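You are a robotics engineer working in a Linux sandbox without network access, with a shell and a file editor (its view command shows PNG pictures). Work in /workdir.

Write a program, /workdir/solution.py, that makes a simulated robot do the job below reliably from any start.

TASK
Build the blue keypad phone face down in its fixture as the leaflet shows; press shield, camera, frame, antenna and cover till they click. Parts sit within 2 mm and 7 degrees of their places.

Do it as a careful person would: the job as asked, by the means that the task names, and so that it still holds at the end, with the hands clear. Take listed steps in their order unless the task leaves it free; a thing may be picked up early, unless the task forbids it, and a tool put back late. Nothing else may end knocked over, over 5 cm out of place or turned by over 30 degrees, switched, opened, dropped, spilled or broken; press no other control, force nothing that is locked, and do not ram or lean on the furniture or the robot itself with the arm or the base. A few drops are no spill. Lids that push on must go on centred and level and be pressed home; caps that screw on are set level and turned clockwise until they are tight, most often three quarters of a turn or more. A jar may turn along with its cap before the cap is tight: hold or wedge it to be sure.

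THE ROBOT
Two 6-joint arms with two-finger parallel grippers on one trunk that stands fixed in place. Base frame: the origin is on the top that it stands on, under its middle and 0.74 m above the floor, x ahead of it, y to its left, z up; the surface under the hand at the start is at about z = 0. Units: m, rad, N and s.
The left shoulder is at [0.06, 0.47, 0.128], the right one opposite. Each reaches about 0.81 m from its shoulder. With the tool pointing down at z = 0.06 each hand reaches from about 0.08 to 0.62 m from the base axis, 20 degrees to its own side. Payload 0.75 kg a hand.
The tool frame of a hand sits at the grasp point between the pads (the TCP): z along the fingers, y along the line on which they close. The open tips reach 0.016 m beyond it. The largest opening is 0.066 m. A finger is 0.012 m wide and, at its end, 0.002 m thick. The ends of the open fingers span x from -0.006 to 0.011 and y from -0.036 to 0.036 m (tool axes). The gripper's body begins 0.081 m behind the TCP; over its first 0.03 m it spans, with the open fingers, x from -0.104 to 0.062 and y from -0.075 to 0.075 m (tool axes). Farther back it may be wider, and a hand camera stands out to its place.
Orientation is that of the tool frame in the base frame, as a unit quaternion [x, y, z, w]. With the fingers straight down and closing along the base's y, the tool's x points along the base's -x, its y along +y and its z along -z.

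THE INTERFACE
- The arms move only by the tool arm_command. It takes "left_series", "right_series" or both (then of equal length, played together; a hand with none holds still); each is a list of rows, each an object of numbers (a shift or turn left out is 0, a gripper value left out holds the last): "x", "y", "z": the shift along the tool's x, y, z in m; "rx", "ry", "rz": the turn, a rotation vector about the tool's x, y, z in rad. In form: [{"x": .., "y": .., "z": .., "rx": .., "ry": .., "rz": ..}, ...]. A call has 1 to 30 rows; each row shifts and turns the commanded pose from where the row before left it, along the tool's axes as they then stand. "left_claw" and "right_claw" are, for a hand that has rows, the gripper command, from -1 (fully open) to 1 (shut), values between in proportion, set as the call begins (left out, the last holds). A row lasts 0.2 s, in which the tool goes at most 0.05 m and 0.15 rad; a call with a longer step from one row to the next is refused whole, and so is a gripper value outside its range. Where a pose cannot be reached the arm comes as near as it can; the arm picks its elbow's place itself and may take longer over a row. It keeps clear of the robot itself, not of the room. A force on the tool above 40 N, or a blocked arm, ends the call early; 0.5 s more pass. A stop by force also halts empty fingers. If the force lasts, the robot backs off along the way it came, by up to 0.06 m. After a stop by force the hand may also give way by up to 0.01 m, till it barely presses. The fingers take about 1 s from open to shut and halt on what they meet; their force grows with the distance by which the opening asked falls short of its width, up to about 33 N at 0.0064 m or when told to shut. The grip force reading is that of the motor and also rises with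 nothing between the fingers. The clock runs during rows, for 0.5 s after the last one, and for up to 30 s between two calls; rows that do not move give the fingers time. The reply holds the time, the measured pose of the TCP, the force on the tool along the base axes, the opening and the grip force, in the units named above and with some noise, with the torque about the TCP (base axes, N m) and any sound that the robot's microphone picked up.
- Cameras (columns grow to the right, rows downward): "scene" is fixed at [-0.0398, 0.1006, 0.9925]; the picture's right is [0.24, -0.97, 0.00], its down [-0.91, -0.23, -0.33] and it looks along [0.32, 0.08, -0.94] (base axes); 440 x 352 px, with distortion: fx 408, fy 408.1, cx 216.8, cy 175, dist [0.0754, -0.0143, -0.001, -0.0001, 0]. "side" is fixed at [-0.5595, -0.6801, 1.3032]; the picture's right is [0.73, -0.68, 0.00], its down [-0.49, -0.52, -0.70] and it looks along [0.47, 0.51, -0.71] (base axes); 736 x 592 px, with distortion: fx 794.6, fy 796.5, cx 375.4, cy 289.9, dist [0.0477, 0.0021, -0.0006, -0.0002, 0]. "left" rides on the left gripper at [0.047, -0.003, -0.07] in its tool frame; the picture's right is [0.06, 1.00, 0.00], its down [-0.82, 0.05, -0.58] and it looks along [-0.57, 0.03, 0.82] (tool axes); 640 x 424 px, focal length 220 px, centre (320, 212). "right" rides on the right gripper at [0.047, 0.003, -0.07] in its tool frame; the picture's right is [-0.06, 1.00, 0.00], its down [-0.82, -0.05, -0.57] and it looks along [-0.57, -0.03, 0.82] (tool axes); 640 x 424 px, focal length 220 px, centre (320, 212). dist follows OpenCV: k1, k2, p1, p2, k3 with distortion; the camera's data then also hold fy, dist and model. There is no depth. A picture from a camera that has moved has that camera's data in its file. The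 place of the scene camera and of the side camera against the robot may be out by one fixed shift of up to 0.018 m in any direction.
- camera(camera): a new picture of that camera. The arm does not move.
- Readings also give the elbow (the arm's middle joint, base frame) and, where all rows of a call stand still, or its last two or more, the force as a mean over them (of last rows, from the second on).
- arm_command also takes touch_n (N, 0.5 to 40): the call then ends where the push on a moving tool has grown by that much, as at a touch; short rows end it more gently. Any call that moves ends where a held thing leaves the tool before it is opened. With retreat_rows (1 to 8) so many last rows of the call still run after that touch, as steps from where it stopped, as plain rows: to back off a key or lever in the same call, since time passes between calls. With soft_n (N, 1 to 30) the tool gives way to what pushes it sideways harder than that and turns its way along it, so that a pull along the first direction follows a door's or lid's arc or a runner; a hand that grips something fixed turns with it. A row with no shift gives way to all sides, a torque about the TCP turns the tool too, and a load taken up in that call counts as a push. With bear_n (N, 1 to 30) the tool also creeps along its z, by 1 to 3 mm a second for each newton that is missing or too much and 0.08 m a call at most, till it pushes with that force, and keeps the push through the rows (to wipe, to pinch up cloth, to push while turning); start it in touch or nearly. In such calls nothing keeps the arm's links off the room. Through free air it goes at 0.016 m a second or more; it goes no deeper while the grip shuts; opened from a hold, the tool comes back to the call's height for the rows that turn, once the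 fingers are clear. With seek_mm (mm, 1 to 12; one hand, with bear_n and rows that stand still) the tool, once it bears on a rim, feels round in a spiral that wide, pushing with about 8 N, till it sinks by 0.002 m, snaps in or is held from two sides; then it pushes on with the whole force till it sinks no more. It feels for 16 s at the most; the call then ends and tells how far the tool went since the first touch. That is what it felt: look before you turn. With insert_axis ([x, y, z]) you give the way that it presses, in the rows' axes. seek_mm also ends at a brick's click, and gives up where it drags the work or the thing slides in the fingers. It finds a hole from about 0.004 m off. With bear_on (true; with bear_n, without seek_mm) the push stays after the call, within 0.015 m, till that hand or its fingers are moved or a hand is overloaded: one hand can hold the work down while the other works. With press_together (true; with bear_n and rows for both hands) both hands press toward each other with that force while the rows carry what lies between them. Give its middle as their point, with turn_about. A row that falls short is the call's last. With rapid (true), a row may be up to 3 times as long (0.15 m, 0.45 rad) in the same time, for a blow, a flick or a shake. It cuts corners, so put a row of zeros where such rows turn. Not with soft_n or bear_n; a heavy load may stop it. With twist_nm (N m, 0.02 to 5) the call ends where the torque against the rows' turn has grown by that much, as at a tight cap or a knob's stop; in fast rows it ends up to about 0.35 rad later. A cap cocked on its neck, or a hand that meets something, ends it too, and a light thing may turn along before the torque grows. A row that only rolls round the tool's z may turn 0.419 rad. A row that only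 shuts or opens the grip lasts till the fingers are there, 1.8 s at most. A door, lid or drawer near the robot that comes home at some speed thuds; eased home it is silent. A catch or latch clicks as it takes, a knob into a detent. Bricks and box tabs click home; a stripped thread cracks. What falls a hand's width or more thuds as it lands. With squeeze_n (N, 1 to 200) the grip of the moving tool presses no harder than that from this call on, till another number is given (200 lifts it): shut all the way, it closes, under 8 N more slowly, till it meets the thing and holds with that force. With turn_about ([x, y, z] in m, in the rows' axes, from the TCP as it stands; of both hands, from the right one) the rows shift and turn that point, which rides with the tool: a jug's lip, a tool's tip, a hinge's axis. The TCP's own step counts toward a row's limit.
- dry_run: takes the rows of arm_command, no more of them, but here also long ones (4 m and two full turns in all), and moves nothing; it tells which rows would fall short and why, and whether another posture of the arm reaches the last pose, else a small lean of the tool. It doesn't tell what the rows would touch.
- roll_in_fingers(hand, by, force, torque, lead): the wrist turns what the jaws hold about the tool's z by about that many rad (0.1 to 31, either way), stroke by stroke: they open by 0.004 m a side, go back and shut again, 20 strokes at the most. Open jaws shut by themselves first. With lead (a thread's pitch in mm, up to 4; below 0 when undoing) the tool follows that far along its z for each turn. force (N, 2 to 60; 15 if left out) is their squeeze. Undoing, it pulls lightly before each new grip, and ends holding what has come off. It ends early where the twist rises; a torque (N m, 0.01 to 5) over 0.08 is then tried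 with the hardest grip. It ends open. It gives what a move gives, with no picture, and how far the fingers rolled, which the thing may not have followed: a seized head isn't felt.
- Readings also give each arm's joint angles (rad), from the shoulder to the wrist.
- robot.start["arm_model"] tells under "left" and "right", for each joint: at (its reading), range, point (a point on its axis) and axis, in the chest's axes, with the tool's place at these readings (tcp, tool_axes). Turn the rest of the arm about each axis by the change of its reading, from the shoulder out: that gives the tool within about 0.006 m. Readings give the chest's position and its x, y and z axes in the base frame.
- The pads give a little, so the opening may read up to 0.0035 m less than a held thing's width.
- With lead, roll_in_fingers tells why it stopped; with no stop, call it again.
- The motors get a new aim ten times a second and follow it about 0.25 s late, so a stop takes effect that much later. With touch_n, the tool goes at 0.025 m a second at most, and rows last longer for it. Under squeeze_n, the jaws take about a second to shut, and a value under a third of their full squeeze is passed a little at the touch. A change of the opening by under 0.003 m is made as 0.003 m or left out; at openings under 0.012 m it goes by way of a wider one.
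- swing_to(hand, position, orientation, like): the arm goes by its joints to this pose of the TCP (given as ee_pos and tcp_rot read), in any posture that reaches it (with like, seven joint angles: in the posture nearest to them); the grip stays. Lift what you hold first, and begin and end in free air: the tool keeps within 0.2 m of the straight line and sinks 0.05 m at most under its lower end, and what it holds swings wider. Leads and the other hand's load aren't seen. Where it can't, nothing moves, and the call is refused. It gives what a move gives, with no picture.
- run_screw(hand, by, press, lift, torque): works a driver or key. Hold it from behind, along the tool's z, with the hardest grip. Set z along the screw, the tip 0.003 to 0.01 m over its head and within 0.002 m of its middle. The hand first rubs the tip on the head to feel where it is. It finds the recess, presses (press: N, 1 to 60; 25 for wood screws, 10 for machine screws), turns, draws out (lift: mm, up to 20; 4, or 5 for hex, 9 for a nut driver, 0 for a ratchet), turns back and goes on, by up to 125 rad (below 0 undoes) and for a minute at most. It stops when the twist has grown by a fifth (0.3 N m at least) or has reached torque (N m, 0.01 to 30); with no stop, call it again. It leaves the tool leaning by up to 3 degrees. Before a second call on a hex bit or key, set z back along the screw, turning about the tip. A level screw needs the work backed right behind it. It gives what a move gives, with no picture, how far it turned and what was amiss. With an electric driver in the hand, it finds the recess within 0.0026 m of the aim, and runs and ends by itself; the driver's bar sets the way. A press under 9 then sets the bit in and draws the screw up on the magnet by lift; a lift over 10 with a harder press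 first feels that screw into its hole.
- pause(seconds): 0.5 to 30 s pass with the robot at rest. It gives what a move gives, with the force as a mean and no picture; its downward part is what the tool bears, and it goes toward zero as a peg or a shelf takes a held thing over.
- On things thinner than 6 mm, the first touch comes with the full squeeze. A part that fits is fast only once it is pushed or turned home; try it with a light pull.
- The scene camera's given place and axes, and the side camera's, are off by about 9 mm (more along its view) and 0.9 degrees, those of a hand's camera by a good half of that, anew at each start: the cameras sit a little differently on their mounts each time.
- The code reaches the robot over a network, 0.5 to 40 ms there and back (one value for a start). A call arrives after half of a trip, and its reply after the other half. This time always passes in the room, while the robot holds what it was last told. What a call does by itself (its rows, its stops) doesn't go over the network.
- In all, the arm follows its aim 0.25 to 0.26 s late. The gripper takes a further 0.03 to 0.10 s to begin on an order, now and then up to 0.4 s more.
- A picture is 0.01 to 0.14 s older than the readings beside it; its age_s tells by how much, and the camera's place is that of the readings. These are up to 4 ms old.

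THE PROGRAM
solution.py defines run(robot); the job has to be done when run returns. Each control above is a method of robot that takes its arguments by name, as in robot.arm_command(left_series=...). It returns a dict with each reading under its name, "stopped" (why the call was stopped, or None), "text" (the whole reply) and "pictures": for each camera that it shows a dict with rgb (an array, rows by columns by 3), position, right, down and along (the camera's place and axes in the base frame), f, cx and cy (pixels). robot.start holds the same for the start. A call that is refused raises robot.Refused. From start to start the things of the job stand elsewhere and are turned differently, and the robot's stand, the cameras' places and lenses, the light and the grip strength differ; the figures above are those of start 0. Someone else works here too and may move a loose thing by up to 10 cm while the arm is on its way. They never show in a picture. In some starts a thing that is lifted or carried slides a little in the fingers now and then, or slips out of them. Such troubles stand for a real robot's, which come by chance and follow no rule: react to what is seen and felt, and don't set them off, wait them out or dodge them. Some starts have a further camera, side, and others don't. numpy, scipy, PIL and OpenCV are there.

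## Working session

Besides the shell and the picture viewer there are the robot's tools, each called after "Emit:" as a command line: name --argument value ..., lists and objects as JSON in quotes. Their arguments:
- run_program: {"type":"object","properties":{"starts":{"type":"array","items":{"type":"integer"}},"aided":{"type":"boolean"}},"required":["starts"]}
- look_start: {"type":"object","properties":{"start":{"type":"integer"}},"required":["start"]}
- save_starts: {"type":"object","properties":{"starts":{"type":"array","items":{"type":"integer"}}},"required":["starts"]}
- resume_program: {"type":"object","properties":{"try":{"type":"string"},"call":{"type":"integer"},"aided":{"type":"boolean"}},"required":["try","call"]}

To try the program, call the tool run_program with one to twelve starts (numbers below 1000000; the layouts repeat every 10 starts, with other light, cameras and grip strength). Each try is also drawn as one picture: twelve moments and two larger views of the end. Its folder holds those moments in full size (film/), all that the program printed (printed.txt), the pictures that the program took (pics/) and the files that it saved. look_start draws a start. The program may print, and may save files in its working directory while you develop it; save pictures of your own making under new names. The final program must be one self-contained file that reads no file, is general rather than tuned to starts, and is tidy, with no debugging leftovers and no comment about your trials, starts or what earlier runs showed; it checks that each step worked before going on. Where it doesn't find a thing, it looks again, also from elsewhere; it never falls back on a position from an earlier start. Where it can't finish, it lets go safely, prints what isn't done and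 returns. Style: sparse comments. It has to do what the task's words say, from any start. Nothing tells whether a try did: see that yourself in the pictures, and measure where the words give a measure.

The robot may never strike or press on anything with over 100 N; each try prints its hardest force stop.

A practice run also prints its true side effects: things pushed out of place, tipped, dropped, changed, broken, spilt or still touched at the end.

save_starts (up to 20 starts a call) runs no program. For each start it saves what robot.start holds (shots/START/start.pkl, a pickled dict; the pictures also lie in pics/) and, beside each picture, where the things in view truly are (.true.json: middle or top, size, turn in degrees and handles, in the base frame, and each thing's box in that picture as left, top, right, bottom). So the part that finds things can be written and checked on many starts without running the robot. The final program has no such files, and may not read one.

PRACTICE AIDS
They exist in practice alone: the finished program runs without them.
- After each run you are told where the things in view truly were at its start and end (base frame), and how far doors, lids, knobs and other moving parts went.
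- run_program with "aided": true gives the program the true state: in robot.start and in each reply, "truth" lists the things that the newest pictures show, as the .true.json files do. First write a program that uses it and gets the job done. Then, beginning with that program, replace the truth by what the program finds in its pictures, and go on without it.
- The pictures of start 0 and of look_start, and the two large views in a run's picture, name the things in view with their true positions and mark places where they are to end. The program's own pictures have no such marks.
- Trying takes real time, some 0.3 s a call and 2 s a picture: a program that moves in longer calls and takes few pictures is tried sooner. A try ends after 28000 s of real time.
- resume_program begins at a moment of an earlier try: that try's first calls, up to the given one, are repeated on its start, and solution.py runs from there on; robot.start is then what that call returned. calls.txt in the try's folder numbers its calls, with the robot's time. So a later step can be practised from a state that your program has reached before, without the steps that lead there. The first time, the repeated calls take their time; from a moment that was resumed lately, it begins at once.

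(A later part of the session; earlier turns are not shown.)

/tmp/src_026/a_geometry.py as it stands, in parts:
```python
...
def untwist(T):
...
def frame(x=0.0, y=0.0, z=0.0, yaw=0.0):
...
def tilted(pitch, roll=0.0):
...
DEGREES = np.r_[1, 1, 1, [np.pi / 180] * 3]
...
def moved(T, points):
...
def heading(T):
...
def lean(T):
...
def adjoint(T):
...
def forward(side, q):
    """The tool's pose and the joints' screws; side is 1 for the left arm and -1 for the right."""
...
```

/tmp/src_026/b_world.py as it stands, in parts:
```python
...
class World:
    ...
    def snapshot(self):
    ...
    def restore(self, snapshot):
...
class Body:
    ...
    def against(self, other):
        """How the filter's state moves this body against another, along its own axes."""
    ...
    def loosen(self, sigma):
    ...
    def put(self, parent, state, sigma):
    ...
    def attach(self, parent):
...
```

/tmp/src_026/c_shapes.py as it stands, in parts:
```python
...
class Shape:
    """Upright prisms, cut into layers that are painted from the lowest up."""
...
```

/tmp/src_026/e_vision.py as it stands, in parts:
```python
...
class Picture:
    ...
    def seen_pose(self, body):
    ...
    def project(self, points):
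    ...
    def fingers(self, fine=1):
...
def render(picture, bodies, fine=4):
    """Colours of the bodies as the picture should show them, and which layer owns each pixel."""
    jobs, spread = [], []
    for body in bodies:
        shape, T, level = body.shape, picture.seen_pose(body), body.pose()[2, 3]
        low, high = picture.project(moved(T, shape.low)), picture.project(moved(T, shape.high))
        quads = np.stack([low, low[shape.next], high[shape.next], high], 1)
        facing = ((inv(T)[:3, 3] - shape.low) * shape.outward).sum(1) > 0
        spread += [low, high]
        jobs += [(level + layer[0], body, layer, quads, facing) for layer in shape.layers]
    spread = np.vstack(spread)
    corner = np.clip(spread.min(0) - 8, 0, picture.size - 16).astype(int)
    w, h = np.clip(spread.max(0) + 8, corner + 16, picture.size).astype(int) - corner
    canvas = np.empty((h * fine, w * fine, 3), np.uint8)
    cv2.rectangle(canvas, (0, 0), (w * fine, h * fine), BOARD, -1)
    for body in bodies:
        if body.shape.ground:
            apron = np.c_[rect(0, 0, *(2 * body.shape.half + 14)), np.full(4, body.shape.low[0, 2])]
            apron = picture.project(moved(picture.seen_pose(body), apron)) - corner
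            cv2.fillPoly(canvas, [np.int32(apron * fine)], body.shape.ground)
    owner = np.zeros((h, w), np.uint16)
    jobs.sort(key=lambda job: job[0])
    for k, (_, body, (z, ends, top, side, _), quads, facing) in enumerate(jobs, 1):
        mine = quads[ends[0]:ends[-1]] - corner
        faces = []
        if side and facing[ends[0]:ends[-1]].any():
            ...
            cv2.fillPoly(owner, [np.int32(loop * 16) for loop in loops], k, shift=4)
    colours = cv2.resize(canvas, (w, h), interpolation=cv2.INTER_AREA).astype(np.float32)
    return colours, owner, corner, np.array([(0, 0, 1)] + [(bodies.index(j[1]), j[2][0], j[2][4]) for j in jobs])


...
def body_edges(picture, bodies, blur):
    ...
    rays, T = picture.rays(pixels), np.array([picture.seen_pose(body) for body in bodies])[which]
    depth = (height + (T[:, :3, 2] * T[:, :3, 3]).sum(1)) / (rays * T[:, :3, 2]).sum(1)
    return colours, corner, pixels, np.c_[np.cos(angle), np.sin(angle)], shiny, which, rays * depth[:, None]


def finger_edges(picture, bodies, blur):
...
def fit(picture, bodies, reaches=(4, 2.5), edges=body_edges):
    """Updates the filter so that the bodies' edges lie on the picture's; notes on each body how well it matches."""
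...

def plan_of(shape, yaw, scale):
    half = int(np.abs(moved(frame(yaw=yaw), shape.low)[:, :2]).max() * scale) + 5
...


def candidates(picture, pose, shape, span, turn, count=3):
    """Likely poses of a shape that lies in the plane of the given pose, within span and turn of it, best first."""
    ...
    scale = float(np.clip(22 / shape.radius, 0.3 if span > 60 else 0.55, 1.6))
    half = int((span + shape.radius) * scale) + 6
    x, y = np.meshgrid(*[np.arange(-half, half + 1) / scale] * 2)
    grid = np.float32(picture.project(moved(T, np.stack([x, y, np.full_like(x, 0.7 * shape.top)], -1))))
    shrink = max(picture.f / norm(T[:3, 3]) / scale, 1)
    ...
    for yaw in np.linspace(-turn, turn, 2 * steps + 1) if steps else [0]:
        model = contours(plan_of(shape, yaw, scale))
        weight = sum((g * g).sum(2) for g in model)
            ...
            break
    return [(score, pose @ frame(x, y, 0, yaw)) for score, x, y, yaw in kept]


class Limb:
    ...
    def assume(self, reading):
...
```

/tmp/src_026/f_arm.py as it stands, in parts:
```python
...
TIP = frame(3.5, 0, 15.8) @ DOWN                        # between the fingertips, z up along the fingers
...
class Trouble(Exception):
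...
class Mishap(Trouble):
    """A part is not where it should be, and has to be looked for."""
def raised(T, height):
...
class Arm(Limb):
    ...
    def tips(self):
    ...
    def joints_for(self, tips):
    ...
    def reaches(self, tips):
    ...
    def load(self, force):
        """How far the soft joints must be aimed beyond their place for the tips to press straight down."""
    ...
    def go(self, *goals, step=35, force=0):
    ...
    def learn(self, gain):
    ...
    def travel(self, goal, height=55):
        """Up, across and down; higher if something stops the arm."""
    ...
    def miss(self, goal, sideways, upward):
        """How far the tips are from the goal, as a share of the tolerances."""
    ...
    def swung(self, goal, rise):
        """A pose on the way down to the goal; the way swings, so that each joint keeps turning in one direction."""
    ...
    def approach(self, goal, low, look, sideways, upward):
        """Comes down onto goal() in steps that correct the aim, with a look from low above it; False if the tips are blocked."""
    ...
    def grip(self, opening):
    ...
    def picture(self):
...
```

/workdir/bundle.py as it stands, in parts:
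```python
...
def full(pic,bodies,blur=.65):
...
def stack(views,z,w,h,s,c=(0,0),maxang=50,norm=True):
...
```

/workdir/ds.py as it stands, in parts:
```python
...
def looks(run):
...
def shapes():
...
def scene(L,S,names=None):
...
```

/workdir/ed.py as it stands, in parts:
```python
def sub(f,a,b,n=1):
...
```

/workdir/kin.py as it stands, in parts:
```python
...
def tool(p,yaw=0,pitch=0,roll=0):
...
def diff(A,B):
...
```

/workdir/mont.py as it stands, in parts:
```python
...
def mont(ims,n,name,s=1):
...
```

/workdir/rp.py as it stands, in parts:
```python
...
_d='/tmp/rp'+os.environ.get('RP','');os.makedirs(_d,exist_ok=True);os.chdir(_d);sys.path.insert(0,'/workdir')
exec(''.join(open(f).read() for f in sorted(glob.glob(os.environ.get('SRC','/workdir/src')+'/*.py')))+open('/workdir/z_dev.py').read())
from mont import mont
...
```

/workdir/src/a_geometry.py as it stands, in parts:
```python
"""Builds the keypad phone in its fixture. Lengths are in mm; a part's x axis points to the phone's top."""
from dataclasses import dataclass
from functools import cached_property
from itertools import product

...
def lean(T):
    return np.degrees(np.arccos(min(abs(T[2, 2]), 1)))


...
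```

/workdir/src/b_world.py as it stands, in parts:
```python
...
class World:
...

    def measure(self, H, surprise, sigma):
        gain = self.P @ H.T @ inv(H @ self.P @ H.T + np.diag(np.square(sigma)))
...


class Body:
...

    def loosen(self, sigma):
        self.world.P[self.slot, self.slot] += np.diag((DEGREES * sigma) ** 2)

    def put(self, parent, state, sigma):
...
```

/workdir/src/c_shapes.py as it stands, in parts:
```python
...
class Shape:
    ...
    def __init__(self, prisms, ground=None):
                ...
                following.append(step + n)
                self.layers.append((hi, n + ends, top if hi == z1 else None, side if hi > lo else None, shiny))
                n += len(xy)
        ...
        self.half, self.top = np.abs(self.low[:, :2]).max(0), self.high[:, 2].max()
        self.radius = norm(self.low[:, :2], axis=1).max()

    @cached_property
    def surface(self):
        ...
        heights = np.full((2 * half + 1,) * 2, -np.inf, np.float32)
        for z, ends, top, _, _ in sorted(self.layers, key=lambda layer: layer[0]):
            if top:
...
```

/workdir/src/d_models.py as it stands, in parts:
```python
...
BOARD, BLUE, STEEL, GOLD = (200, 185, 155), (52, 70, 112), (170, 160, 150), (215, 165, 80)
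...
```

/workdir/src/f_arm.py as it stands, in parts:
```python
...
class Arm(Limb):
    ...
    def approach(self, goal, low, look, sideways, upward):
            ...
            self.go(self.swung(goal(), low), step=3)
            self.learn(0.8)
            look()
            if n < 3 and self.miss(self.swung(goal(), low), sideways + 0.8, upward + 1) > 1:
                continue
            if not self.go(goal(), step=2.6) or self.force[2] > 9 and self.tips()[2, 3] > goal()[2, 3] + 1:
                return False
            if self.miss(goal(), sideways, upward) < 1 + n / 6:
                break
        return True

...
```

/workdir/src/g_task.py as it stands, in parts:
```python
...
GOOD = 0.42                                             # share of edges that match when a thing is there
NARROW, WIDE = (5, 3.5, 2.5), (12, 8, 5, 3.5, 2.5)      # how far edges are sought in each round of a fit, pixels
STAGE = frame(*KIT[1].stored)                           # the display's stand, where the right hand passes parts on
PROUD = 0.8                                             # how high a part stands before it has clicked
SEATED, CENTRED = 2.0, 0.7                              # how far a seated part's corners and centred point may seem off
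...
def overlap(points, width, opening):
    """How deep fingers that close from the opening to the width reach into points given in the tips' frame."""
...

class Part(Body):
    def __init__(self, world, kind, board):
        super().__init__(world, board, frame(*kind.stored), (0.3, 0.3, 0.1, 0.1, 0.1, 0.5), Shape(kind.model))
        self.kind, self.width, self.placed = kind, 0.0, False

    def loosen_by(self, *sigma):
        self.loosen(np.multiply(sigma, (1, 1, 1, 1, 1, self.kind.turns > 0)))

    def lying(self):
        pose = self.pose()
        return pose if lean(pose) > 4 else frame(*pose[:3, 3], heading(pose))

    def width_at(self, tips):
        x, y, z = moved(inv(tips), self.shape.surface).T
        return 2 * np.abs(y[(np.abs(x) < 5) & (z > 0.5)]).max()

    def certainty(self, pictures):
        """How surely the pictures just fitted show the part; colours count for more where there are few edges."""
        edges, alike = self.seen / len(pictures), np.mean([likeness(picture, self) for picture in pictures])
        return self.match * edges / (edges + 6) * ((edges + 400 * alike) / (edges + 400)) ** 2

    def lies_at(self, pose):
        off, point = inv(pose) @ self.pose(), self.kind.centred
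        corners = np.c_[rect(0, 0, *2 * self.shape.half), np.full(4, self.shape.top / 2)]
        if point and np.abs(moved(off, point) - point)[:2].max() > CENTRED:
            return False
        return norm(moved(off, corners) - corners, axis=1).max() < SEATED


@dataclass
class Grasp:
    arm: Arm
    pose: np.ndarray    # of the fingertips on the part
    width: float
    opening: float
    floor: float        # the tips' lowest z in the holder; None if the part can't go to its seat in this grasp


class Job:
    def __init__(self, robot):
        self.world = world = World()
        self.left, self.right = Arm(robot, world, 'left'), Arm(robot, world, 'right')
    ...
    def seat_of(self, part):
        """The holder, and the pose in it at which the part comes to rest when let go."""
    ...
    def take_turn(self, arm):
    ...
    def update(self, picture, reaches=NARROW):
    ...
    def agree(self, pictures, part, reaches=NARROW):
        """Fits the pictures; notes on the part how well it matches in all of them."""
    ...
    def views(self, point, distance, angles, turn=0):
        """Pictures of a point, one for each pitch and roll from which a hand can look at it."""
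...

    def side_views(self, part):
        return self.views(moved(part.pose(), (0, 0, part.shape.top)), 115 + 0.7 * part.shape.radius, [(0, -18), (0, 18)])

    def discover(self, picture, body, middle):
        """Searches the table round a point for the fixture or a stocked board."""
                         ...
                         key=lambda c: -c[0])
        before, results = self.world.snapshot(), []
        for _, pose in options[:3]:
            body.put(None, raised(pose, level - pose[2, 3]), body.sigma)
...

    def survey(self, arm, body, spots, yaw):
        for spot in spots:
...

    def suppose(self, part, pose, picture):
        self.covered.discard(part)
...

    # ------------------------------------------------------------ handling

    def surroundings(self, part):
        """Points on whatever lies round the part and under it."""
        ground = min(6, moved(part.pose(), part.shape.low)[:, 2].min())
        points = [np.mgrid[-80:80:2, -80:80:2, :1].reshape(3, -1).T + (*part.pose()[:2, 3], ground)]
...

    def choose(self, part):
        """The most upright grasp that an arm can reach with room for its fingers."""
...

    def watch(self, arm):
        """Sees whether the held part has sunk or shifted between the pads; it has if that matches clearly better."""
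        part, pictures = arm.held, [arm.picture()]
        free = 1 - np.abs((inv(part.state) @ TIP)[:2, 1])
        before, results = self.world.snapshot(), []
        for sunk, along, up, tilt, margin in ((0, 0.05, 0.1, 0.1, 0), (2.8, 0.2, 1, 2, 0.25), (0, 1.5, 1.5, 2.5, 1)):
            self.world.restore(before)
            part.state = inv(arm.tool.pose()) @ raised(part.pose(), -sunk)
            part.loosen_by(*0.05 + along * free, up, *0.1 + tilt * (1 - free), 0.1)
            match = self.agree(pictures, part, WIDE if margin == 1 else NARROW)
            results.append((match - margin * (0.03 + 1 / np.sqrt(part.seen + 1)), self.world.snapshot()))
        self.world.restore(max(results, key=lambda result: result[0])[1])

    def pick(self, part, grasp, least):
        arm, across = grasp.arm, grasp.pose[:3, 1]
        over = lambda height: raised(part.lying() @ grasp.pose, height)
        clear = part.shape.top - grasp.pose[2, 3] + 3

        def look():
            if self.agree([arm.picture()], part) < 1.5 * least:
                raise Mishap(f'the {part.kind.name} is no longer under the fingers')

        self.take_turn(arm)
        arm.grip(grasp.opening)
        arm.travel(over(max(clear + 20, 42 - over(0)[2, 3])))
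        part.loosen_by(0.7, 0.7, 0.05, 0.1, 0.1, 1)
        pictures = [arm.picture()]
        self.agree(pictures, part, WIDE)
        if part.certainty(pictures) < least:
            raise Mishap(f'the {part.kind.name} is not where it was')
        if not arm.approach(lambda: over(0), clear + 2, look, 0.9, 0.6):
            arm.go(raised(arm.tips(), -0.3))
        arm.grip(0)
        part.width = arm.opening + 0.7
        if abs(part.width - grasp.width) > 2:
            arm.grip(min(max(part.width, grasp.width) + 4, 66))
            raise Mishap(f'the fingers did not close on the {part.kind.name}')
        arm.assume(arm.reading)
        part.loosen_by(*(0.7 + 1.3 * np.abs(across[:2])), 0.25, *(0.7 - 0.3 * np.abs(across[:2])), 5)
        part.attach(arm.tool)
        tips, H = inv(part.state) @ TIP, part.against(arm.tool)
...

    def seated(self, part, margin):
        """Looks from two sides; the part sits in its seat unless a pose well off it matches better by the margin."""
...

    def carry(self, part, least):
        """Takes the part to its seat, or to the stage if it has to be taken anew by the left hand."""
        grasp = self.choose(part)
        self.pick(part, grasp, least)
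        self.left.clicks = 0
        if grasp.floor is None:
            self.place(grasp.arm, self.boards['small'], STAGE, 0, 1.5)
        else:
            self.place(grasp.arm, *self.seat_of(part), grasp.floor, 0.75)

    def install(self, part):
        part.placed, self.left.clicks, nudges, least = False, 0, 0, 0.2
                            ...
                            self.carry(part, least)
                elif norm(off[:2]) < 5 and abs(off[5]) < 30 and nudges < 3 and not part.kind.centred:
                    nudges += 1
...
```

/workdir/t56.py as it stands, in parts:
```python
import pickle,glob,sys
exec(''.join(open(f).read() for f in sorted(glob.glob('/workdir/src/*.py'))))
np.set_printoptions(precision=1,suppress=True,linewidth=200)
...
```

```bash
cd /workdir; cat > t58.py <<'E'
import pickle,glob,sys
exec(''.join(open(f).read() for f in sorted(glob.glob('/workdir/src/*.py'))))
np.set_printoptions(precision=1,suppress=True,linewidth=220)
O=pickle.load(open('runs/027_start14/x4.pkl','rb'))
for tag in dict.fromkeys(o[0] for o in O):
    D=np.array([untwist(inv(o[2])@o[1])*[1,1,1,1e3,1e3,1e3] for o in O if o[0]==tag])
    print(tag,'mean',D.mean(0),'sd',D.std(0),'sd of step',np.diff(D,axis=0).std(0))
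    if tag[3:] in('x','y','z','ry'): print('   ',D[:,['x','y','z','rx','ry'].index(tag[3:])])
    if tag[3:] in('C','still'): print(D.T[:3])
E
python t58.py
```

```text
farA mean [ -0.5  -0.1 -14.2   8.6 -33.4  -3.9] sd [0.7 0.9 0.8 1.1 2.7 3. ] sd of step [1.1 0.8 1.2 1.6 4.  2.1]
farB mean [ -0.8  -0.6 -14.4   7.6 -35.4  -4.1] sd [0.9 0.8 0.9 1.2 1.4 3.2] sd of step [1.3 1.3 1.1 1.9 2.3 2.3]
farC mean [ -1.2  -0.6 -14.5   6.  -36.2  -2.6] sd [0.8 1.  1.  0.9 1.7 3. ] sd of step [0.7 1.3 1.2 1.2 2.3 2.2]
[[ -0.6  -0.6  -0.6  -0.7  -0.1  -1.3  -2.1  -2.   -1.5  -2.9]
 [ -0.3   0.8   1.1  -1.2  -0.9  -0.6  -1.2  -1.7   0.1  -2.1]
 [-14.5 -16.1 -15.6 -14.7 -14.5 -13.2 -15.  -13.2 -13.2 -14.5]]
farx mean [ -1.9  -1.9 -12.    4.6 -34.3  -6.3] sd [0.4 0.2 0.8 0.  0.5 1.1] sd of step [0.4 0.2 0.4 0.  0.7 1.1]
    [-2.2 -2.4 -2.1 -2.4 -2.7 -2.4 -2.  -1.7 -2.  -2.  -1.7 -1.3 -1.9 -1.6 -1.9 -1.8 -1.4 -2.5 -2.6 -2.  -1.7 -1.6 -1.3 -2.3 -2.  -2.1 -1.8 -1.5 -1.4 -1.2]
fary mean [ -2.8  -1.2  -3.2   8.2 -18.1  -4.7] sd [0.3 0.9 1.5 1.  2.8 1.4] sd of step [0.3 0.4 0.4 0.8 1.  0.6]
    [-3.6 -3.2 -2.9 -2.6 -2.3 -2.  -1.7 -1.2 -0.9 -0.6 -0.8 -0.7 -0.9 -0.7 -0.4 -0.3 -0.4 -0.5 -0.6 -1.6 -1.4 -1.  -1.2 -1.  -1.  -0.7 -0.5 -0.5 -0.2 -1.3]
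farz mean [-1.6 -3.1  0.6 10.9 -8.3 -4.2] sd [0.6 0.4 1.4 1.4 2.6 0.5] sd of step [0.3 0.1 0.6 1.3 1.2 0.7]
    [ 3.2  3.3  2.8  2.9  1.9  2.1  2.3  0.7  0.9  1.1  1.1  1.3  1.4 -0.2 -1.5 -1.3 -1.  -0.6 -0.3 -0.1  0.1  0.2  0.4 -1.3 -1.1 -0.8 -0.6 -0.3 -0.   0.2]
farry mean [ -4.6  -6.4  -1.4   9.4 -11.3  -6. ] sd [0.6 0.3 0.5 1.9 2.7 0.6] sd of step [0.2 0.2 0.2 1.6 3.7 0.3]
    [-13.8 -11.8 -12.7  -7.8 -12.9 -10.9 -16.  -11.2 -12.  -14.2 -10.8 -11.6  -9.6 -13.3 -11.3  -9.3 -12.9 -10.9  -8.9  -6.9 -17.7 -15.7 -10.9  -8.9  -6.9  -6.3 -14.2 -12.2 -10.2  -8.2]
farstill mean [-3.2 -5.7 -1.1 12.  -8.2 -6. ] sd [0.1 0.1 0.1 0.  0.  0. ] sd of step [0.1 0.  0.1 0.  0.  0. ]
[[-3.4 -3.3 -3.2 -3.3 -3.3 -3.2 -3.1 -3. ]
 [-5.7 -5.7 -5.7 -5.6 -5.6 -5.6 -5.6 -5.5]
 [-1.  -1.  -1.1 -0.9 -1.  -1.  -1.1 -1.2]]
midA mean [ -0.6  -3.   -1.7   3.4 -15.6  -7.9] sd [0.8 0.8 0.8 2.4 2.4 3.1] sd of step [0.7 1.3 0.7 3.7 3.5 2.4]
midB mean [ -0.7  -3.   -2.    4.8 -15.8  -9.9] sd [0.7 0.6 0.7 2.1 1.3 2.5] sd of step [0.6 0.8 0.7 3.3 1.4 2.1]
midC mean [ -1.1  -2.8  -1.9   4.4 -16.2 -10.4] sd [0.4 0.6 0.7 1.2 2.8 2.5] sd of step [0.6 0.6 0.9 0.6 5.  2. ]
[[-0.3 -1.  -1.6 -0.8 -0.8 -1.6 -1.1 -0.9 -1.6 -1.5]
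 [-2.2 -2.8 -3.4 -3.6 -3.1 -3.2 -2.3 -2.1 -2.  -3.3]
 [-3.4 -2.1 -2.5 -2.1 -1.6 -2.7 -1.1 -1.8 -1.  -1.2]]
midx mean [ -1.7  -2.7  -0.4   7.2  -7.7 -15.1] sd [0.6 0.4 0.8 0.9 1.2 0. ] sd of step [0.5 0.4 0.2 0.8 1.6 0. ]
    [-0.5 -0.3 -1.2 -0.9 -0.6 -1.5 -1.7 -1.5 -2.2 -1.9 -1.7 -1.4 -1.3 -2.2 -2.  -1.7 -1.4 -2.1 -2.5 -2.3 -2.6 -2.2 -1.6 -1.4 -1.7 -1.8 -1.6 -1.3 -2.  -2.6]
midy mean [ -3.7  -0.5   3.5  11.7  -1.6 -15.2] sd [0.5 0.4 0.3 1.6 0.6 0. ] sd of step [0.4 0.2 0.4 1.6 0.8 0. ]
    [-1.2 -1.1 -0.8 -1.3 -1.1 -1.  -1.  -0.7 -0.5 -0.4 -0.2  0.  -0.4 -0.4 -0.3 -0.1 -0.4 -0.5 -0.3 -0.1 -0.3 -0.6 -0.6 -0.9 -0.6 -0.6 -0.4 -0.4 -0.2  0. ]
midz mean [ -1.4  -3.9   7.1  17.9   5.4 -15.2] sd [0.2 0.5 0.3 1.4 1.3 0. ] sd of step [0.2 0.2 0.3 1.3 1.2 0. ]
    [7.9 7.4 6.6 6.7 6.7 6.9 7.  7.1 7.3 6.9 7.2 7.5 6.7 7.  7.1 7.3 6.6 6.8 6.9 7.1 7.3 6.8 7.  7.2 7.  7.2 7.4 7.  7.1 7.1]
midry mean [ -5.8  -3.9   3.3  10.   -0.2 -10.8] sd [0.7 0.4 0.6 3.3 3.  2.6] sd of step [0.4 0.4 0.5 2.2 3.9 1.4]
    [-2.  -0.   2.   1.2  3.2  5.2 -5.6 -5.  -3.  -1.   1.   3.  -4.9 -0.1  1.9  3.9 -4.  -2.  -1.4  0.6  2.6  4.6 -4.7 -2.7 -0.7  1.3 -2.4 -0.4  1.6  3.6]
midstill mean [ -5.1  -4.3   3.8  11.3   3.6 -11.6] sd [0.2 0.1 0.1 0.  0.  0. ] sd of step [0.  0.1 0.1 0.  0.  0. ]
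[[-5.3 -5.3 -5.2 -5.1 -5.  -4.9 -4.8 -4.8]
 [-4.  -4.2 -4.3 -4.3 -4.3 -4.3 -4.3 -4.3]
 [ 4.   3.8  3.8  3.8  3.7  3.8  3.8  3.8]]
```

```bash
cd /workdir; cat > t59.py <<'E'
import pickle,glob,sys
exec(''.join(open(f).read() for f in sorted(glob.glob('/workdir/src/*.py'))))
np.set_printoptions(precision=2,suppress=True,linewidth=220)
O=pickle.load(open('runs/027_start14/x4.pkl','rb'))
for p in('far','mid'):
    D={t:np.array([untwist(inv(o[2])@o[1])[:3] for o in O if o[0]==p+t]) for t in 'ABC'}
    print(p,[np.round([np.corrcoef(D[a][:,i],D[b][:,i])[0,1] for i in range(3)],2) for a,b in('AB','BC','AC')])
T=[]
for run in('14','10','13'):
    R=pickle.load(open('/workdir/j_026_start%s.pkl'%run,'rb'));G=[];cur=[]
    for r in R:
        if r['inside']: cur.append(r)
        elif cur: G.append(cur);cur=[]
    for g in G:
        s=1 if g[0]['arm']=='left' else -1
        d=lambda r:(forward(s,r['c'])[0]@TIP)[:3,3]-(forward(s,r['q'])[0]@TIP)[:3,3]
        z=[r['goal'][2,3] for r in g];first=True
        for i in range(len(g)-2):
            if z[i]>z[i+1]+3 and z[i+1]>z[i+2]+3: T.append([d(g[i]),d(g[i+1]),d(g[i+2]),g[i+2]['off'][:3],[i==0]*3])
T=np.array(T);print(len(T),'final off mean',T[:,3].mean(0),'sd',T[:,3].std(0))
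for w in(0,.3,.5,.7,.9,1): print(w,(T[:,2]-w*T[:,1]-(1-w)*T[:,0]).mean(0),(T[:,2]-w*T[:,1]-(1-w)*T[:,0]).std(0))
E
python t59.py
```

```text
far [array([0.5 , 0.17, 0.57]), array([0.78, 0.56, 0.73]), array([0.52, 0.45, 0.52])]
mid [array([0.97, 0.64, 0.59]), array([0.66, 0.4 , 0.63]), array([0.69, 0.14, 0.85])]
217 final off mean [0.02 0.04 0.36] sd [0.55 0.62 0.65]
0 [-0.04 -0.12 -0.3 ] [0.71 0.67 0.77]
0.3 [-0.03 -0.1  -0.31] [0.63 0.59 0.67]
0.5 [-0.03 -0.09 -0.32] [0.6  0.56 0.64]
0.7 [-0.02 -0.08 -0.32] [0.6  0.55 0.64]
0.9 [-0.01 -0.08 -0.33] [0.62 0.57 0.67]
1 [-0.01 -0.07 -0.33] [0.64 0.59 0.69]
```

```bash
cd /workdir; grep -n "lean(" src/*.py z_dev.py | cut -c1-170; python - <<'E'
from ed import sub
import re
# ---- arm
sub('f',"""            self.learn(0.8)
""","""            self.learn(0.65)
""")
sub('f',"""            if not self.go(goal(), step=2.6) or self.force[2] > 9 and self.tips()[2, 3] > goal()[2, 3] + 1:
                return False
            if self.miss(goal(), sideways, upward) < 1 + n / 6:
                break
""","""            deeper = 0.3
            for _ in range(3):
                free, high = self.go(self.swung(goal(), -deeper), step=2.6), self.tips()[2, 3] - goal()[2, 3]
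                if not free or self.force[2] > 9 and high > 1:
                    return False
                if high < upward:
                    break
                deeper += min(high, 1.5)
            if self.miss(goal(), sideways, upward + 0.6) < 1 + n / 6:
                break
""")
sub('z_dev.py',"(g==.8)","(g==.65)")
# ---- geometry, world
sub('a',"np.arccos(min(abs(T[2, 2]), 1))","np.arccos(np.clip(T[2, 2], -1, 1))")
sub('b',"""    def loosen(self, sigma):
        self.world.P[self.slot, self.slot] += np.diag((DEGREES * sigma) ** 2)
""","""    def loosen(self, sigma, axes=np.eye(6)):
        spread = axes * DEGREES * sigma
        self.world.P[self.slot, self.slot] += spread @ spread.T
""")
# ---- shapes
sub('c',"""                self.layers.append((hi, n + ends, top if hi == z1 else None, side if hi > lo else None, shiny))""",
"""                self.layers.append((hi, n + ends, hi == z1 and top, z0 == lo < hi and top, hi > lo and side, shiny))""")
sub('c',"for z, ends, top, _, _ in sorted(self.layers","for z, ends, top, *_ in sorted(self.layers")
sub('c',"""        self.radius = norm(self.low[:, :2], axis=1).max()
""","""        self.radius, self.corners = norm(self.low[:, :2], axis=1).max(), np.vstack([self.low, self.high])

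    def faces(self, eye, low, high):
        \"\"\"For each layer its nearness to the eye, height, gloss and visible polygons, from the projected corners.\"\"\"
        quads = np.stack([low, low[self.next], high[self.next], high], 1)
        facing = ((eye - self.low) * self.outward).sum(1) > 0
        for z, ends, top, bottom, side, shiny in self.layers:
            mine, shown = quads[ends[0]:ends[-1]], facing[ends[0]:ends[-1]]
            polygons = [(mine[shown], side)] if side and shown.any() else []
            corner, colour = (3, top) if eye[2] > z else (0, bottom)
            if colour:
                polygons.append((np.split(mine[:, corner], ends[1:-1] - ends[0]), colour))
            yield abs(eye[2]) - abs(eye[2] - z), z, shiny, polygons
""")
# ---- vision
sub('e',"""        quads = np.stack([low, low[shape.next], high[shape.next], high], 1)
        facing = ((inv(T)[:3, 3] - shape.low) * shape.outward).sum(1) > 0
        spread += [low, high]
        jobs += [(level + layer[0], body, layer, quads, facing) for layer in shape.layers]
""","""        spread += [low, high]
        jobs += [(level + near, bodies.index(body), *layer) for near, *layer in shape.faces(inv(T)[:3, 3], low, high)]
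""")
s=open('src/e_vision.py').read()
a=s.index("    for k, (_, body, (z, ends");b=s.index("    colours = cv2.resize(canvas")
s=s[:a]+"""    for k, job in enumerate(jobs, 1):
        for loops, colour in job[4]:
            cv2.fillPoly(canvas, [np.int32(((loop - corner + 0.5) * fine - 0.5) * 16) for loop in loops], colour, shift=4)
            cv2.fillPoly(owner, [np.int32((loop - corner) * 16) for loop in loops], k, shift=4)
"""+s[b:]
a=s.index("def plan_of(");b=s.index("def candidates(")
s=s[:a]+'''def plan_of(shape, pose, scale):
    half = int(np.abs(moved(pose, shape.corners)[:, :2]).max() * scale) + 5
    plan = np.full((8 * half + 4, 8 * half + 4, 3), shape.ground or BOARD, np.uint8)
    low, high = ((moved(pose, points)[:, :2] * scale + half + 0.5) * 4 - 0.5 for points in (shape.low, shape.high))
    for *_, polygons in sorted(shape.faces(moved(inv(pose), (0, 0, 1e4)), low, high), key=lambda layer: layer[0]):
        for loops, colour in polygons:
            cv2.fillPoly(plan, [np.int32(loop * 16) for loop in loops], colour, shift=4)
    return cv2.resize(plan, (2 * half + 1,) * 2, interpolation=cv2.INTER_AREA).astype(np.float32)


'''+s[b:]
open('src/e_vision.py','w').write(s)
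sub('e',"np.array([(0, 0, 1)] + [(bodies.index(j[1]), j[2][0], j[2][4]) for j in jobs])","np.array([(0, 0, 1)] + [job[1:4] for job in jobs])")
sub('e',"""    depth = (height + (T[:, :3, 2] * T[:, :3, 3]).sum(1)) / (rays * T[:, :3, 2]).sum(1)
""","""    depth = (height + (T[:, :3, 2] * T[:, :3, 3]).sum(1)) / (rays * T[:, :3, 2]).sum(1)
    limits = np.array([np.sort(moved(picture.seen_pose(body), body.shape.corners)[:, 2])[[0, -1]] for body in bodies])
    depth = np.clip(depth, *limits[which].T)
""")
sub('e',"def candidates(picture, pose, shape, span, turn, count=3):","def candidates(picture, pose, shape, span, turn, count=3, rest=np.eye(4)):")
sub('e',"np.full_like(x, 0.7 * shape.top)","np.full_like(x, height)")
sub('e',"""    half = int((span + shape.radius) * scale) + 6
""","""    half, height = int((span + shape.radius) * scale) + 6, 0.7 * moved(rest, shape.corners)[:, 2].max()
""")
sub('e',"plan_of(shape, yaw, scale))","plan_of(shape, frame(yaw=yaw) @ rest, scale))")
sub('e',"pose @ frame(x, y, 0, yaw)) for score","pose @ frame(x, y, 0, yaw) @ rest) for score")
E
python -W ignore crop.py m microphone 6 22 026_start5:148 026_start5:150 2>&1 | tail -n 3; cat > t60.py <<'E'
from ds import *
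D=looks('026_start5');S=shapes();ims=[]
for n,L in D.items():
    if n<148: continue
    w,pic,B=scene(L,S);c=moved(inv(L['cam']),(316.6,25.8,9.5));u,v=pic.project(c);r=22*pic.f/c[2];s=120/r
    im=cv2.warpAffine(pic.rgb,np.array([[s,0,120-s*u],[0,s,120-s*v]]),(240,240),flags=cv2.INTER_CUBIC);o=np.uint8(255*(np.clip(im,0,255)/255)**.7);cv2.putText(o,str(n),(2,12),0,.4,(255,0,255),1);ims.append(o)
mont(ims,5,'w')
E
python -W ignore t60.py
```

```text
src/a_geometry.py:54:def lean(T):
src/g_task.py:34:        return pose if lean(pose) > 4 else frame(*pose[:3, 3], heading(pose))
src/g_task.py:237:        if lean(part.pose()) < 1 + 40 / part.shape.radius:
z_dev.py:87:wrap(Job,'confirm',lambda j,r,p,*a:say('# confirm',r,'%.2f'%p.match,np.round(p.pose()[:3,3],1),'%.0f lean %.0f'%(heading(p.pose()),lean(p.pose())),'true',*(tr
```

View /workdir/v/w.png

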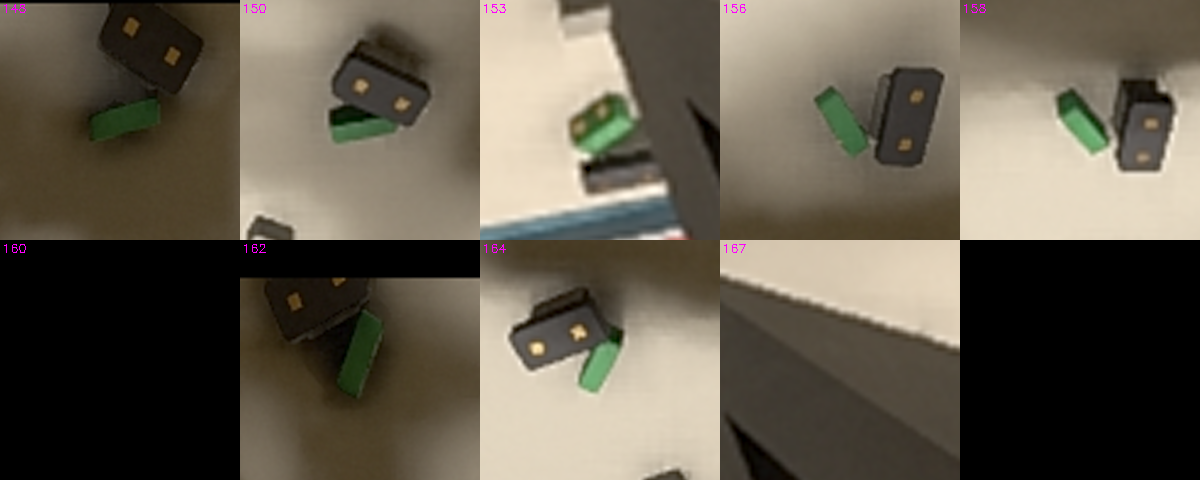

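```bash
cd /workdir; python - <<'E'
from ed import sub
sub('b',"""    def measure(self, H""","""    def best(self, trial, options):
        \"\"\"Runs the trial on each option from the same knowledge, keeps the outcome that scores best and gives its score.\"\"\"
        before, results = self.snapshot(), []
        for option in options:
            self.restore(before)
            results.append((trial(*option), self.snapshot()))
        score, outcome = max(results, key=lambda result: result[0], default=(0, before))
        self.restore(outcome)
        return score

    def measure(self, H""")
s=open('src/g_task.py').read()
def rep(a,b,new):
    global s
    i=s.index(a);j=s.index(b,i);s=s[:i]+new+s[j:]
rep("class Part(Body):","    def certainty(",'''class Part(Body):
    def __init__(self, world, kind, board):
        super().__init__(world, board, frame(*kind.stored), (0.3, 0.3, 0.1, 0.1, 0.1, 0.5), Shape(kind.model))
        self.kind, self.width, self.placed = kind, 0.0, False
        self.half, self.middle = np.r_[self.shape.half, self.shape.top / 2], frame(z=self.shape.top / 2)
        self.rests = [frame(z=np.abs(turn[2, :3]) @ self.half) @ turn @ inv(self.middle) for turn in TUMBLES]
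        self.chunky = self.half[2] > self.half[:2].min() / 4

    def loosen_by(self, *sigma, axes=np.eye(4)):
        self.loosen(sigma, np.diag([1, 1, 1, 1, 1, self.kind.turns > 0]) @ adjoint(axes))

    def rest(self):
        """The part's pose over a point on the ground if it lay flat on the side that is now lowest."""
        return min(self.rests, key=lambda rest: lean(self.pose() @ inv(rest)))

    def upright(self):
        return self.rest() is self.rests[0]

    def lying(self):
        ground = self.pose() @ inv(self.rest())
        return self.pose() if lean(ground) > 4 else frame(*ground[:3, 3], heading(ground)) @ self.rest()

    def heights(self, pose):
        return moved(pose, self.shape.corners)[:, 2]

    def width_at(self, tips):
        x, y, z = moved(inv(tips), self.shape.surface if self.upright() else self.shape.corners).T
        return np.ptp(y[(np.abs(x) < 5) & (z > 0.5) if self.upright() else z > -1])

''')
rep("@dataclass\nclass Grasp:","class Job:",'''@dataclass
class Grasp:
    arm: Arm
    pose: np.ndarray    # of the fingertips on the part
    width: float
    opening: float
    holder: Body        # where the part can go in this grasp
    seat: np.ndarray
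    floor: float        # the tips' lowest z in the holder


''')
rep("    def side_views(self, part):","    def discover(",'''    def side_views(self, part, angles=((0, -18), (0, 18))):
        return self.views(moved(part.pose(), (0, 0, part.half[2])), 118 + 0.7 * part.shape.radius, angles)

''')
rep("        before, results = self.world.snapshot(), []\n        for _, pose in options[:3]:","    def survey(",'''
        def trial(_, pose):
            body.put(None, raised(pose, level - pose[2, 3]), body.sigma)
            self.world.measure(body.against(arm.camera)[:3], (0, 0, pose[2, 3] - level), (2, 2, 7))
            self.world.measure(body.against(arm.camera)[5:], [0], [0.04])
            fit(picture, group, (10, 7, 5, 3.5, 2.5))
            return sum(member.match * member.seen for member in group) / (sum(member.seen for member in group) + 25)

        before = self.world.snapshot()
        if self.world.best(trial, options[:3]) > GOOD:
            self.found.add(body)
        else:
            self.world.restore(before)
        return body in self.found

''')
rep("    def suppose(self","    # ------------------------------------------------------------ handling",'''    def suppose(self, part, pose, pictures, doubt=1.0):
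        self.covered.discard(part)
        part.put(None, pose, np.zeros(6))
        part.loosen_by(*doubt * np.array([4, 4, 6, 6, 6, 7]), axes=inv(part.rest()))
        self.agree(pictures, part, (8, 5, 4, 2.5))
        return part.certainty(pictures)

    def sightings(self, part, picture, middle, last):
        """Poses in which the part may lie in the picture, each with its score."""
        self.update(picture)
        home, turns = self.home(part), part.kind.turns
        levels = [7] + [home[2, 3] + 3] * bool(norm(home[:2, 3] - middle) < 170 and home[2, 3] > 11)
        rests = [(part.rests[0], turns and 180 / turns, 8)]
        if part.chunky:
            rests += [(part.rests[1], turns and 180 / turns, 3), (part.rests[2], 90, 4)]
            rests += [(part.rests[3], 90, 3)] * bool(turns == 2 and part.half[2] > part.half[1] / 5)
        poses = [pose for level, (rest, turn, count) in product(levels, rests)
                 for _, pose in candidates(picture, frame(*middle, level, heading(last)), part.shape, 140, turn, count, rest)]
        before, results = self.world.snapshot(), []
        for pose in poses + [last]:
            score = self.suppose(part, pose, [picture])
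            results.append((score * (1 if part.upright() else 0.8), part.pose(), picture))
            self.world.restore(before)
            self.covered.add(part)
        return results

    def confirm(self, part, poses, picture, least):
        """Looks at a sighting from other sides, and finds which of the rival poses, or their flipped twins, it has."""
        self.suppose(part, poses[0], [picture])
        pictures = self.side_views(part, ((0, -30), (0, 30), (25, 0)))
        self.agree(pictures, part, WIDE)
        pictures.append(picture)
        self.agree(pictures, part)
        first = part.pose() @ part.middle

        def trial(pose, flip):
            pose = frame(*(first - pose @ part.middle)[:3, 3]) @ pose @ part.middle @ flip @ inv(part.middle)
            self.suppose(part, pose, pictures, 0.5)
            return (self.agree(pictures, part, NARROW[1:]) - 0.4) * part.seen

        if part.chunky:
            self.world.best(trial, product([part.pose()] + poses[1:5], TUMBLES[:2]))
        if self.agree(pictures, part) < GOOD or part.certainty(pictures) < least:
            self.covered.add(part)
            return False
        up = part.rest()[2, :3]
        if lean(part.pose() @ inv(part.rest())) < 1 + 40 / part.shape.radius:
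            self.world.measure(np.cross(np.eye(3), up) @ part.against(None)[3:],
                               np.cross(np.eye(3), up) @ np.cross(up, inv(part.pose())[:3, 2]), np.full(3, 0.003))
        return True

    def seek(self, part):
        """Looks round the part's last known place, then farther off and from other sides."""
        last, distance = part.pose(), 125 + 1.5 * part.shape.radius
        part.attach(None)
        self.found.add(part)
        self.covered.add(part)
        for turn, least in ((0, 0.32), (65, 0.26), (-50, 0.2)):
            ahead = frame(yaw=turn + (-70 if last[1, 3] > -30 else 70))[:2, 0]
            seen = []
            for step, pitch in ((0, 0), (-0.6, 0), (0.6, 22)):
                shift = step * distance * ahead
                for picture in self.views((*last[:2, 3] + shift, 7), distance, [(pitch, 0)], turn):
                    seen += self.sightings(part, picture, last[:2, 3] + shift / 2, last)
                seen.sort(key=lambda sighting: -sighting[0])
                if seen and seen[0][0] > 0.42:
                    break
            for _ in range(3):
                if seen and seen[0][0] > least / 2:
                    near = [norm((pose - seen[0][1])[:2, 3]) < 4 + part.shape.top for _, pose, _ in seen]
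                    if self.confirm(part, [sighting[1] for sighting in compress(seen, near)], seen[0][2], least):
                        return
                    seen = list(compress(seen, np.logical_not(near)))
        raise Trouble(f'the {part.kind.name} was not found lying right way up')

''')
rep("    def choose(self","    def watch(",'''    def grasps(self, part):
        """Ways to take the part to its seat, or to the stage to be taken anew, each with a cost."""
        kind, lying, stage = part.kind, part.lying(), self.boards['small']
        grips, arms = kind.grips, [self.left]
        if kind.board == 'small':
            grips = grips + [(0, grips[0][1], turn, None) for turn in ((90,) if kind.turns else (90, 45, -45))]
            arms += [self.right] * bool(norm((stage.pose() @ STAGE - lying)[:2, 3]) > 25)
        for (rank, pitch), arm, (x, height, yaw, floor) in product(enumerate((0, 7, -12, 14, -24, 21)), arms, grips):
            direct, rise = arm is self.left and floor is not None, 4 * abs(np.sin(np.radians(pitch)))
            holder, seat = self.seat_of(part) if direct else (stage, STAGE)
            pose = min((frame(x * direct, 0, height + rise, yaw + flip) @ tilted(pitch) for flip in (0, 180)),
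                       key=lambda pose: max(abs(arm.joints_for(end @ pose)[5]) for end in (lying, holder.pose() @ seat)))
            cost = rank + 0.5 * (arm is self.right) + 3 * (floor is None) + abs(x - grips[0][0]) / 22
            yield cost, Grasp(arm, pose, part.width_at(frame(x * direct, 0, height, yaw)), 0, holder, seat, floor + rise if direct else 0)

    def rightings(self, part):
        """Ways to take a part that has tumbled and to let it go over the stage, turned toward upright."""
        rest, stage = part.rest(), self.boards['small']
        height = max(np.abs(rest[2, :3]) @ part.half - 2.5, 1)
        for arm, yaw, x, pitch, bearing in product((self.left, self.right), (0, 90, 180, 270), (0, -4, 4), (-33, 35, -18, 18, 0), (0, 90, 180, 270)):
            level = inv(rest) @ frame(0, 0, height, yaw) @ frame(x)
            pose = level @ frame(z=4.5 * abs(np.sin(np.radians(pitch)))) @ tilted(pitch)
            end = max((0, 44, -36), key=lambda end: (tilted(end) @ inv(pose))[2, 2] - abs(end) / 1000)
            seat = frame(yaw=bearing) @ tilted(end) @ inv(pose)
            seat = STAGE @ frame(*-(seat @ part.middle)[:2, 3], -part.heights(seat).min()) @ seat
            strain = sum(norm(arm.joints_for(place @ pose)[3:] - (0, 1.3, 0)) for place in (part.lying(), stage.pose() @ seat))
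            cost = -6 * seat[2, 2] + (yaw % 180 > 0) + abs(x) / 4 + abs(pitch) / 50 + strain / 4
            yield cost, Grasp(arm, pose, part.width_at(level), 0, stage, seat, STAGE[2, 3] + 0.5 + abs(end) / 12)

    def choose(self, part):
        """The cheapest grasp that an arm can reach with room for its fingers."""
        lying, around, options = part.lying(), self.surroundings(part), []
        for cost, grasp in self.grasps(part) if part.upright() else self.rightings(part):
            tips, up = lying @ grasp.pose, grasp.pose[:3, 2]
            for spare in (10, 5) if grasp.width < 61 else ():
                opening = min(grasp.width + spare, 66)
                depth = max(overlap(moved(inv(tips), around), grasp.width, opening), 0)
                lift = min(depth, 2, part.heights(inv(grasp.pose)).max() - 1.2)
                options.append((cost + 2 / spare + 4 * max(depth - 0.3, 0), replace(grasp, pose=frame(*lift * up) @ grasp.pose, opening=opening)))
        for _, grasp in sorted(options, key=lambda option: option[0]):
            if grasp.arm.reaches(lying @ grasp.pose) and (part.upright() or grasp.arm.reaches(grasp.holder.pose() @ grasp.seat @ grasp.pose)):
                return grasp
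        raise Trouble(f'the {part.kind.name} is out of reach')

''')
rep("    def watch(self","    def seated(",'''    def watch(self, arm):
        """Sees whether the held part has sunk or shifted between the pads; it has if that matches clearly better."""
        part, pictures = arm.held, [arm.picture()]

        def trial(sunk, along, up, tilt, margin, reaches):
            part.state = inv(arm.tool.pose()) @ raised(part.pose(), -sunk)
            part.loosen_by(along, 0.05, up, 0.1, tilt, 0.1, axes=inv(part.state) @ TIP)
            return self.agree(pictures, part, reaches) - margin * (0.03 + 1 / np.sqrt(part.seen + 1))

        self.world.best(trial, [(0, 0.1, 0.1, 0.2, 0, NARROW), (2.8, 0.25, 1, 2, 0.25, NARROW), (0, 1.5, 1.5, 2.5, 1, WIDE)])

    def pick(self, part, grasp, least):
        arm = grasp.arm
        over = lambda height: raised(part.lying() @ grasp.pose, height)
        clear = part.heights(part.lying()).max() - over(0)[2, 3] + 3

        def look():
            if self.agree([arm.picture()], part) < 1.5 * least:
                raise Mishap(f'the {part.kind.name} is no longer under the fingers')

        self.take_turn(arm)
        arm.grip(grasp.opening)
        arm.travel(over(max(clear + 20, 42 - over(0)[2, 3])))
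        part.loosen_by(0.7, 0.7, 0.05, 0.1, 0.1, 1, axes=inv(part.rest()))
        pictures = [arm.picture()]
        self.agree(pictures, part, WIDE)
        if part.certainty(pictures) < least:
            raise Mishap(f'the {part.kind.name} is not where it was')
        if not arm.approach(lambda: over(0), clear + 2, look, (grasp.opening - grasp.width) / 10 + 0.4, 0.45):
            arm.go(raised(arm.tips(), -0.3))
        arm.grip(0)
        part.width = arm.opening + 0.7
        if abs(part.width - grasp.width) > 2:
            arm.grip(min(max(part.width, grasp.width) + 4, 66))
            raise Mishap(f'the fingers did not close on the {part.kind.name}')
        arm.assume(arm.reading)
        part.loosen_by(0.7, 2, 0.25, 0.7, 0.4, 5, axes=grasp.pose)
        part.attach(arm.tool)
        H = adjoint(inv(grasp.pose)) @ part.against(arm.tool)
        self.world.measure(H[[1, 5]], untwist(inv(grasp.pose) @ inv(part.state) @ TIP)[[1, 5]], [0.25, 0.01])
        arm.held = part
        self.agree([arm.picture()], part)
        arm.go(raised(arm.tips(), 20), step=8)

    def place(self, grasp):
        """Lowers the held part onto its seat, or till the tips are at their floor, and lets it go."""
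        arm, part, holder, seat = grasp.arm, grasp.arm.held, grasp.holder, grasp.seat
        tolerance = 1.5 if holder is self.boards['small'] else 0.75
        over = lambda height: raised(holder.pose() @ seat, height) @ inv(part.state) @ TIP
        goal = lambda: over(max(grasp.floor - (seat @ inv(part.state) @ TIP)[2, 3], 0))
        arm.travel(over(20), 42)
        self.watch(arm)
        arm.approach(goal, 5, lambda: self.watch(arm), tolerance, 0.3 + tolerance)
        arm.held = None
        arm.grip(part.width + 2.6)
        part.put(holder, seat, np.zeros(6))
        part.loosen_by(*(tolerance * np.array([0.5, 0.5, 0.2, 0.3, 0.3, 1.5])))
        arm.go(raised(arm.tips(), 22), step=6)

''')
rep("    def carry(self","    def install(",'''    def carry(self, part, least):
        grasp, tumbled = self.choose(part), not part.upright()
        self.pick(part, grasp, least)
        self.left.clicks = 0
        self.place(grasp)
        if tumbled:
            self.seek(part)

''')
open('src/g_task.py','w').write(s)
sub('g',"abs(off[5]) < 30 and nudges","norm(off[3:]) < 35 and nudges")
sub('g',"moved(part.pose(), part.shape.low)[:, 2].min()","part.heights(part.pose()).min()")
sub('g',"PROUD = 0.8 ","TUMBLES = [tilted(*angles) for angles in ((0, 0), (180, 0), (90, 0), (0, 90), (-90, 0), (0, -90))]\nPROUD = 0.8 ")
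sub('a',"import dataclass","import dataclass, replace");sub('a',"import product","import compress, product")
E
sed -n '/def seated/,$p' src/g_task.py | head -20
```

```text
    def seated(self, part, margin):
        """Looks from two sides; the part sits in its seat unless a pose well off it matches better by the margin."""
        pictures = self.side_views(part)
        part.put(*self.seat_of(part), np.zeros(6))
        before = self.world.snapshot()
        loose = self.refit(pictures, part, (2, 2, 1.5, *np.full(3, 1 + 60 / part.shape.radius)))
        astray, shifted = not part.lies_at(self.home(part)), self.world.snapshot()
        self.world.restore(before)
        part.loosen_by(0.3, 0.3, 0.2, 0.3, 0.3, 1)
        if loose > self.agree(pictures, part) + margin and astray:
            self.world.restore(shifted)
            self.agree(pictures, part, WIDE[-1:])
        if part.match < GOOD or part.certainty(pictures) < 0.12:
            raise Mishap(f'the {part.kind.name} is not in its seat')
        return part.lies_at(self.home(part))

    def touch(self, part, x, y):
        """Sets the shut fingertips down on the part; gives their pose on it."""
        arm, points = self.left, part.shape.surface
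        spot = frame(x, y, points[(np.abs(points[:, :2] - (x, y)) < (5, 2)).all(1), 2].max())
```

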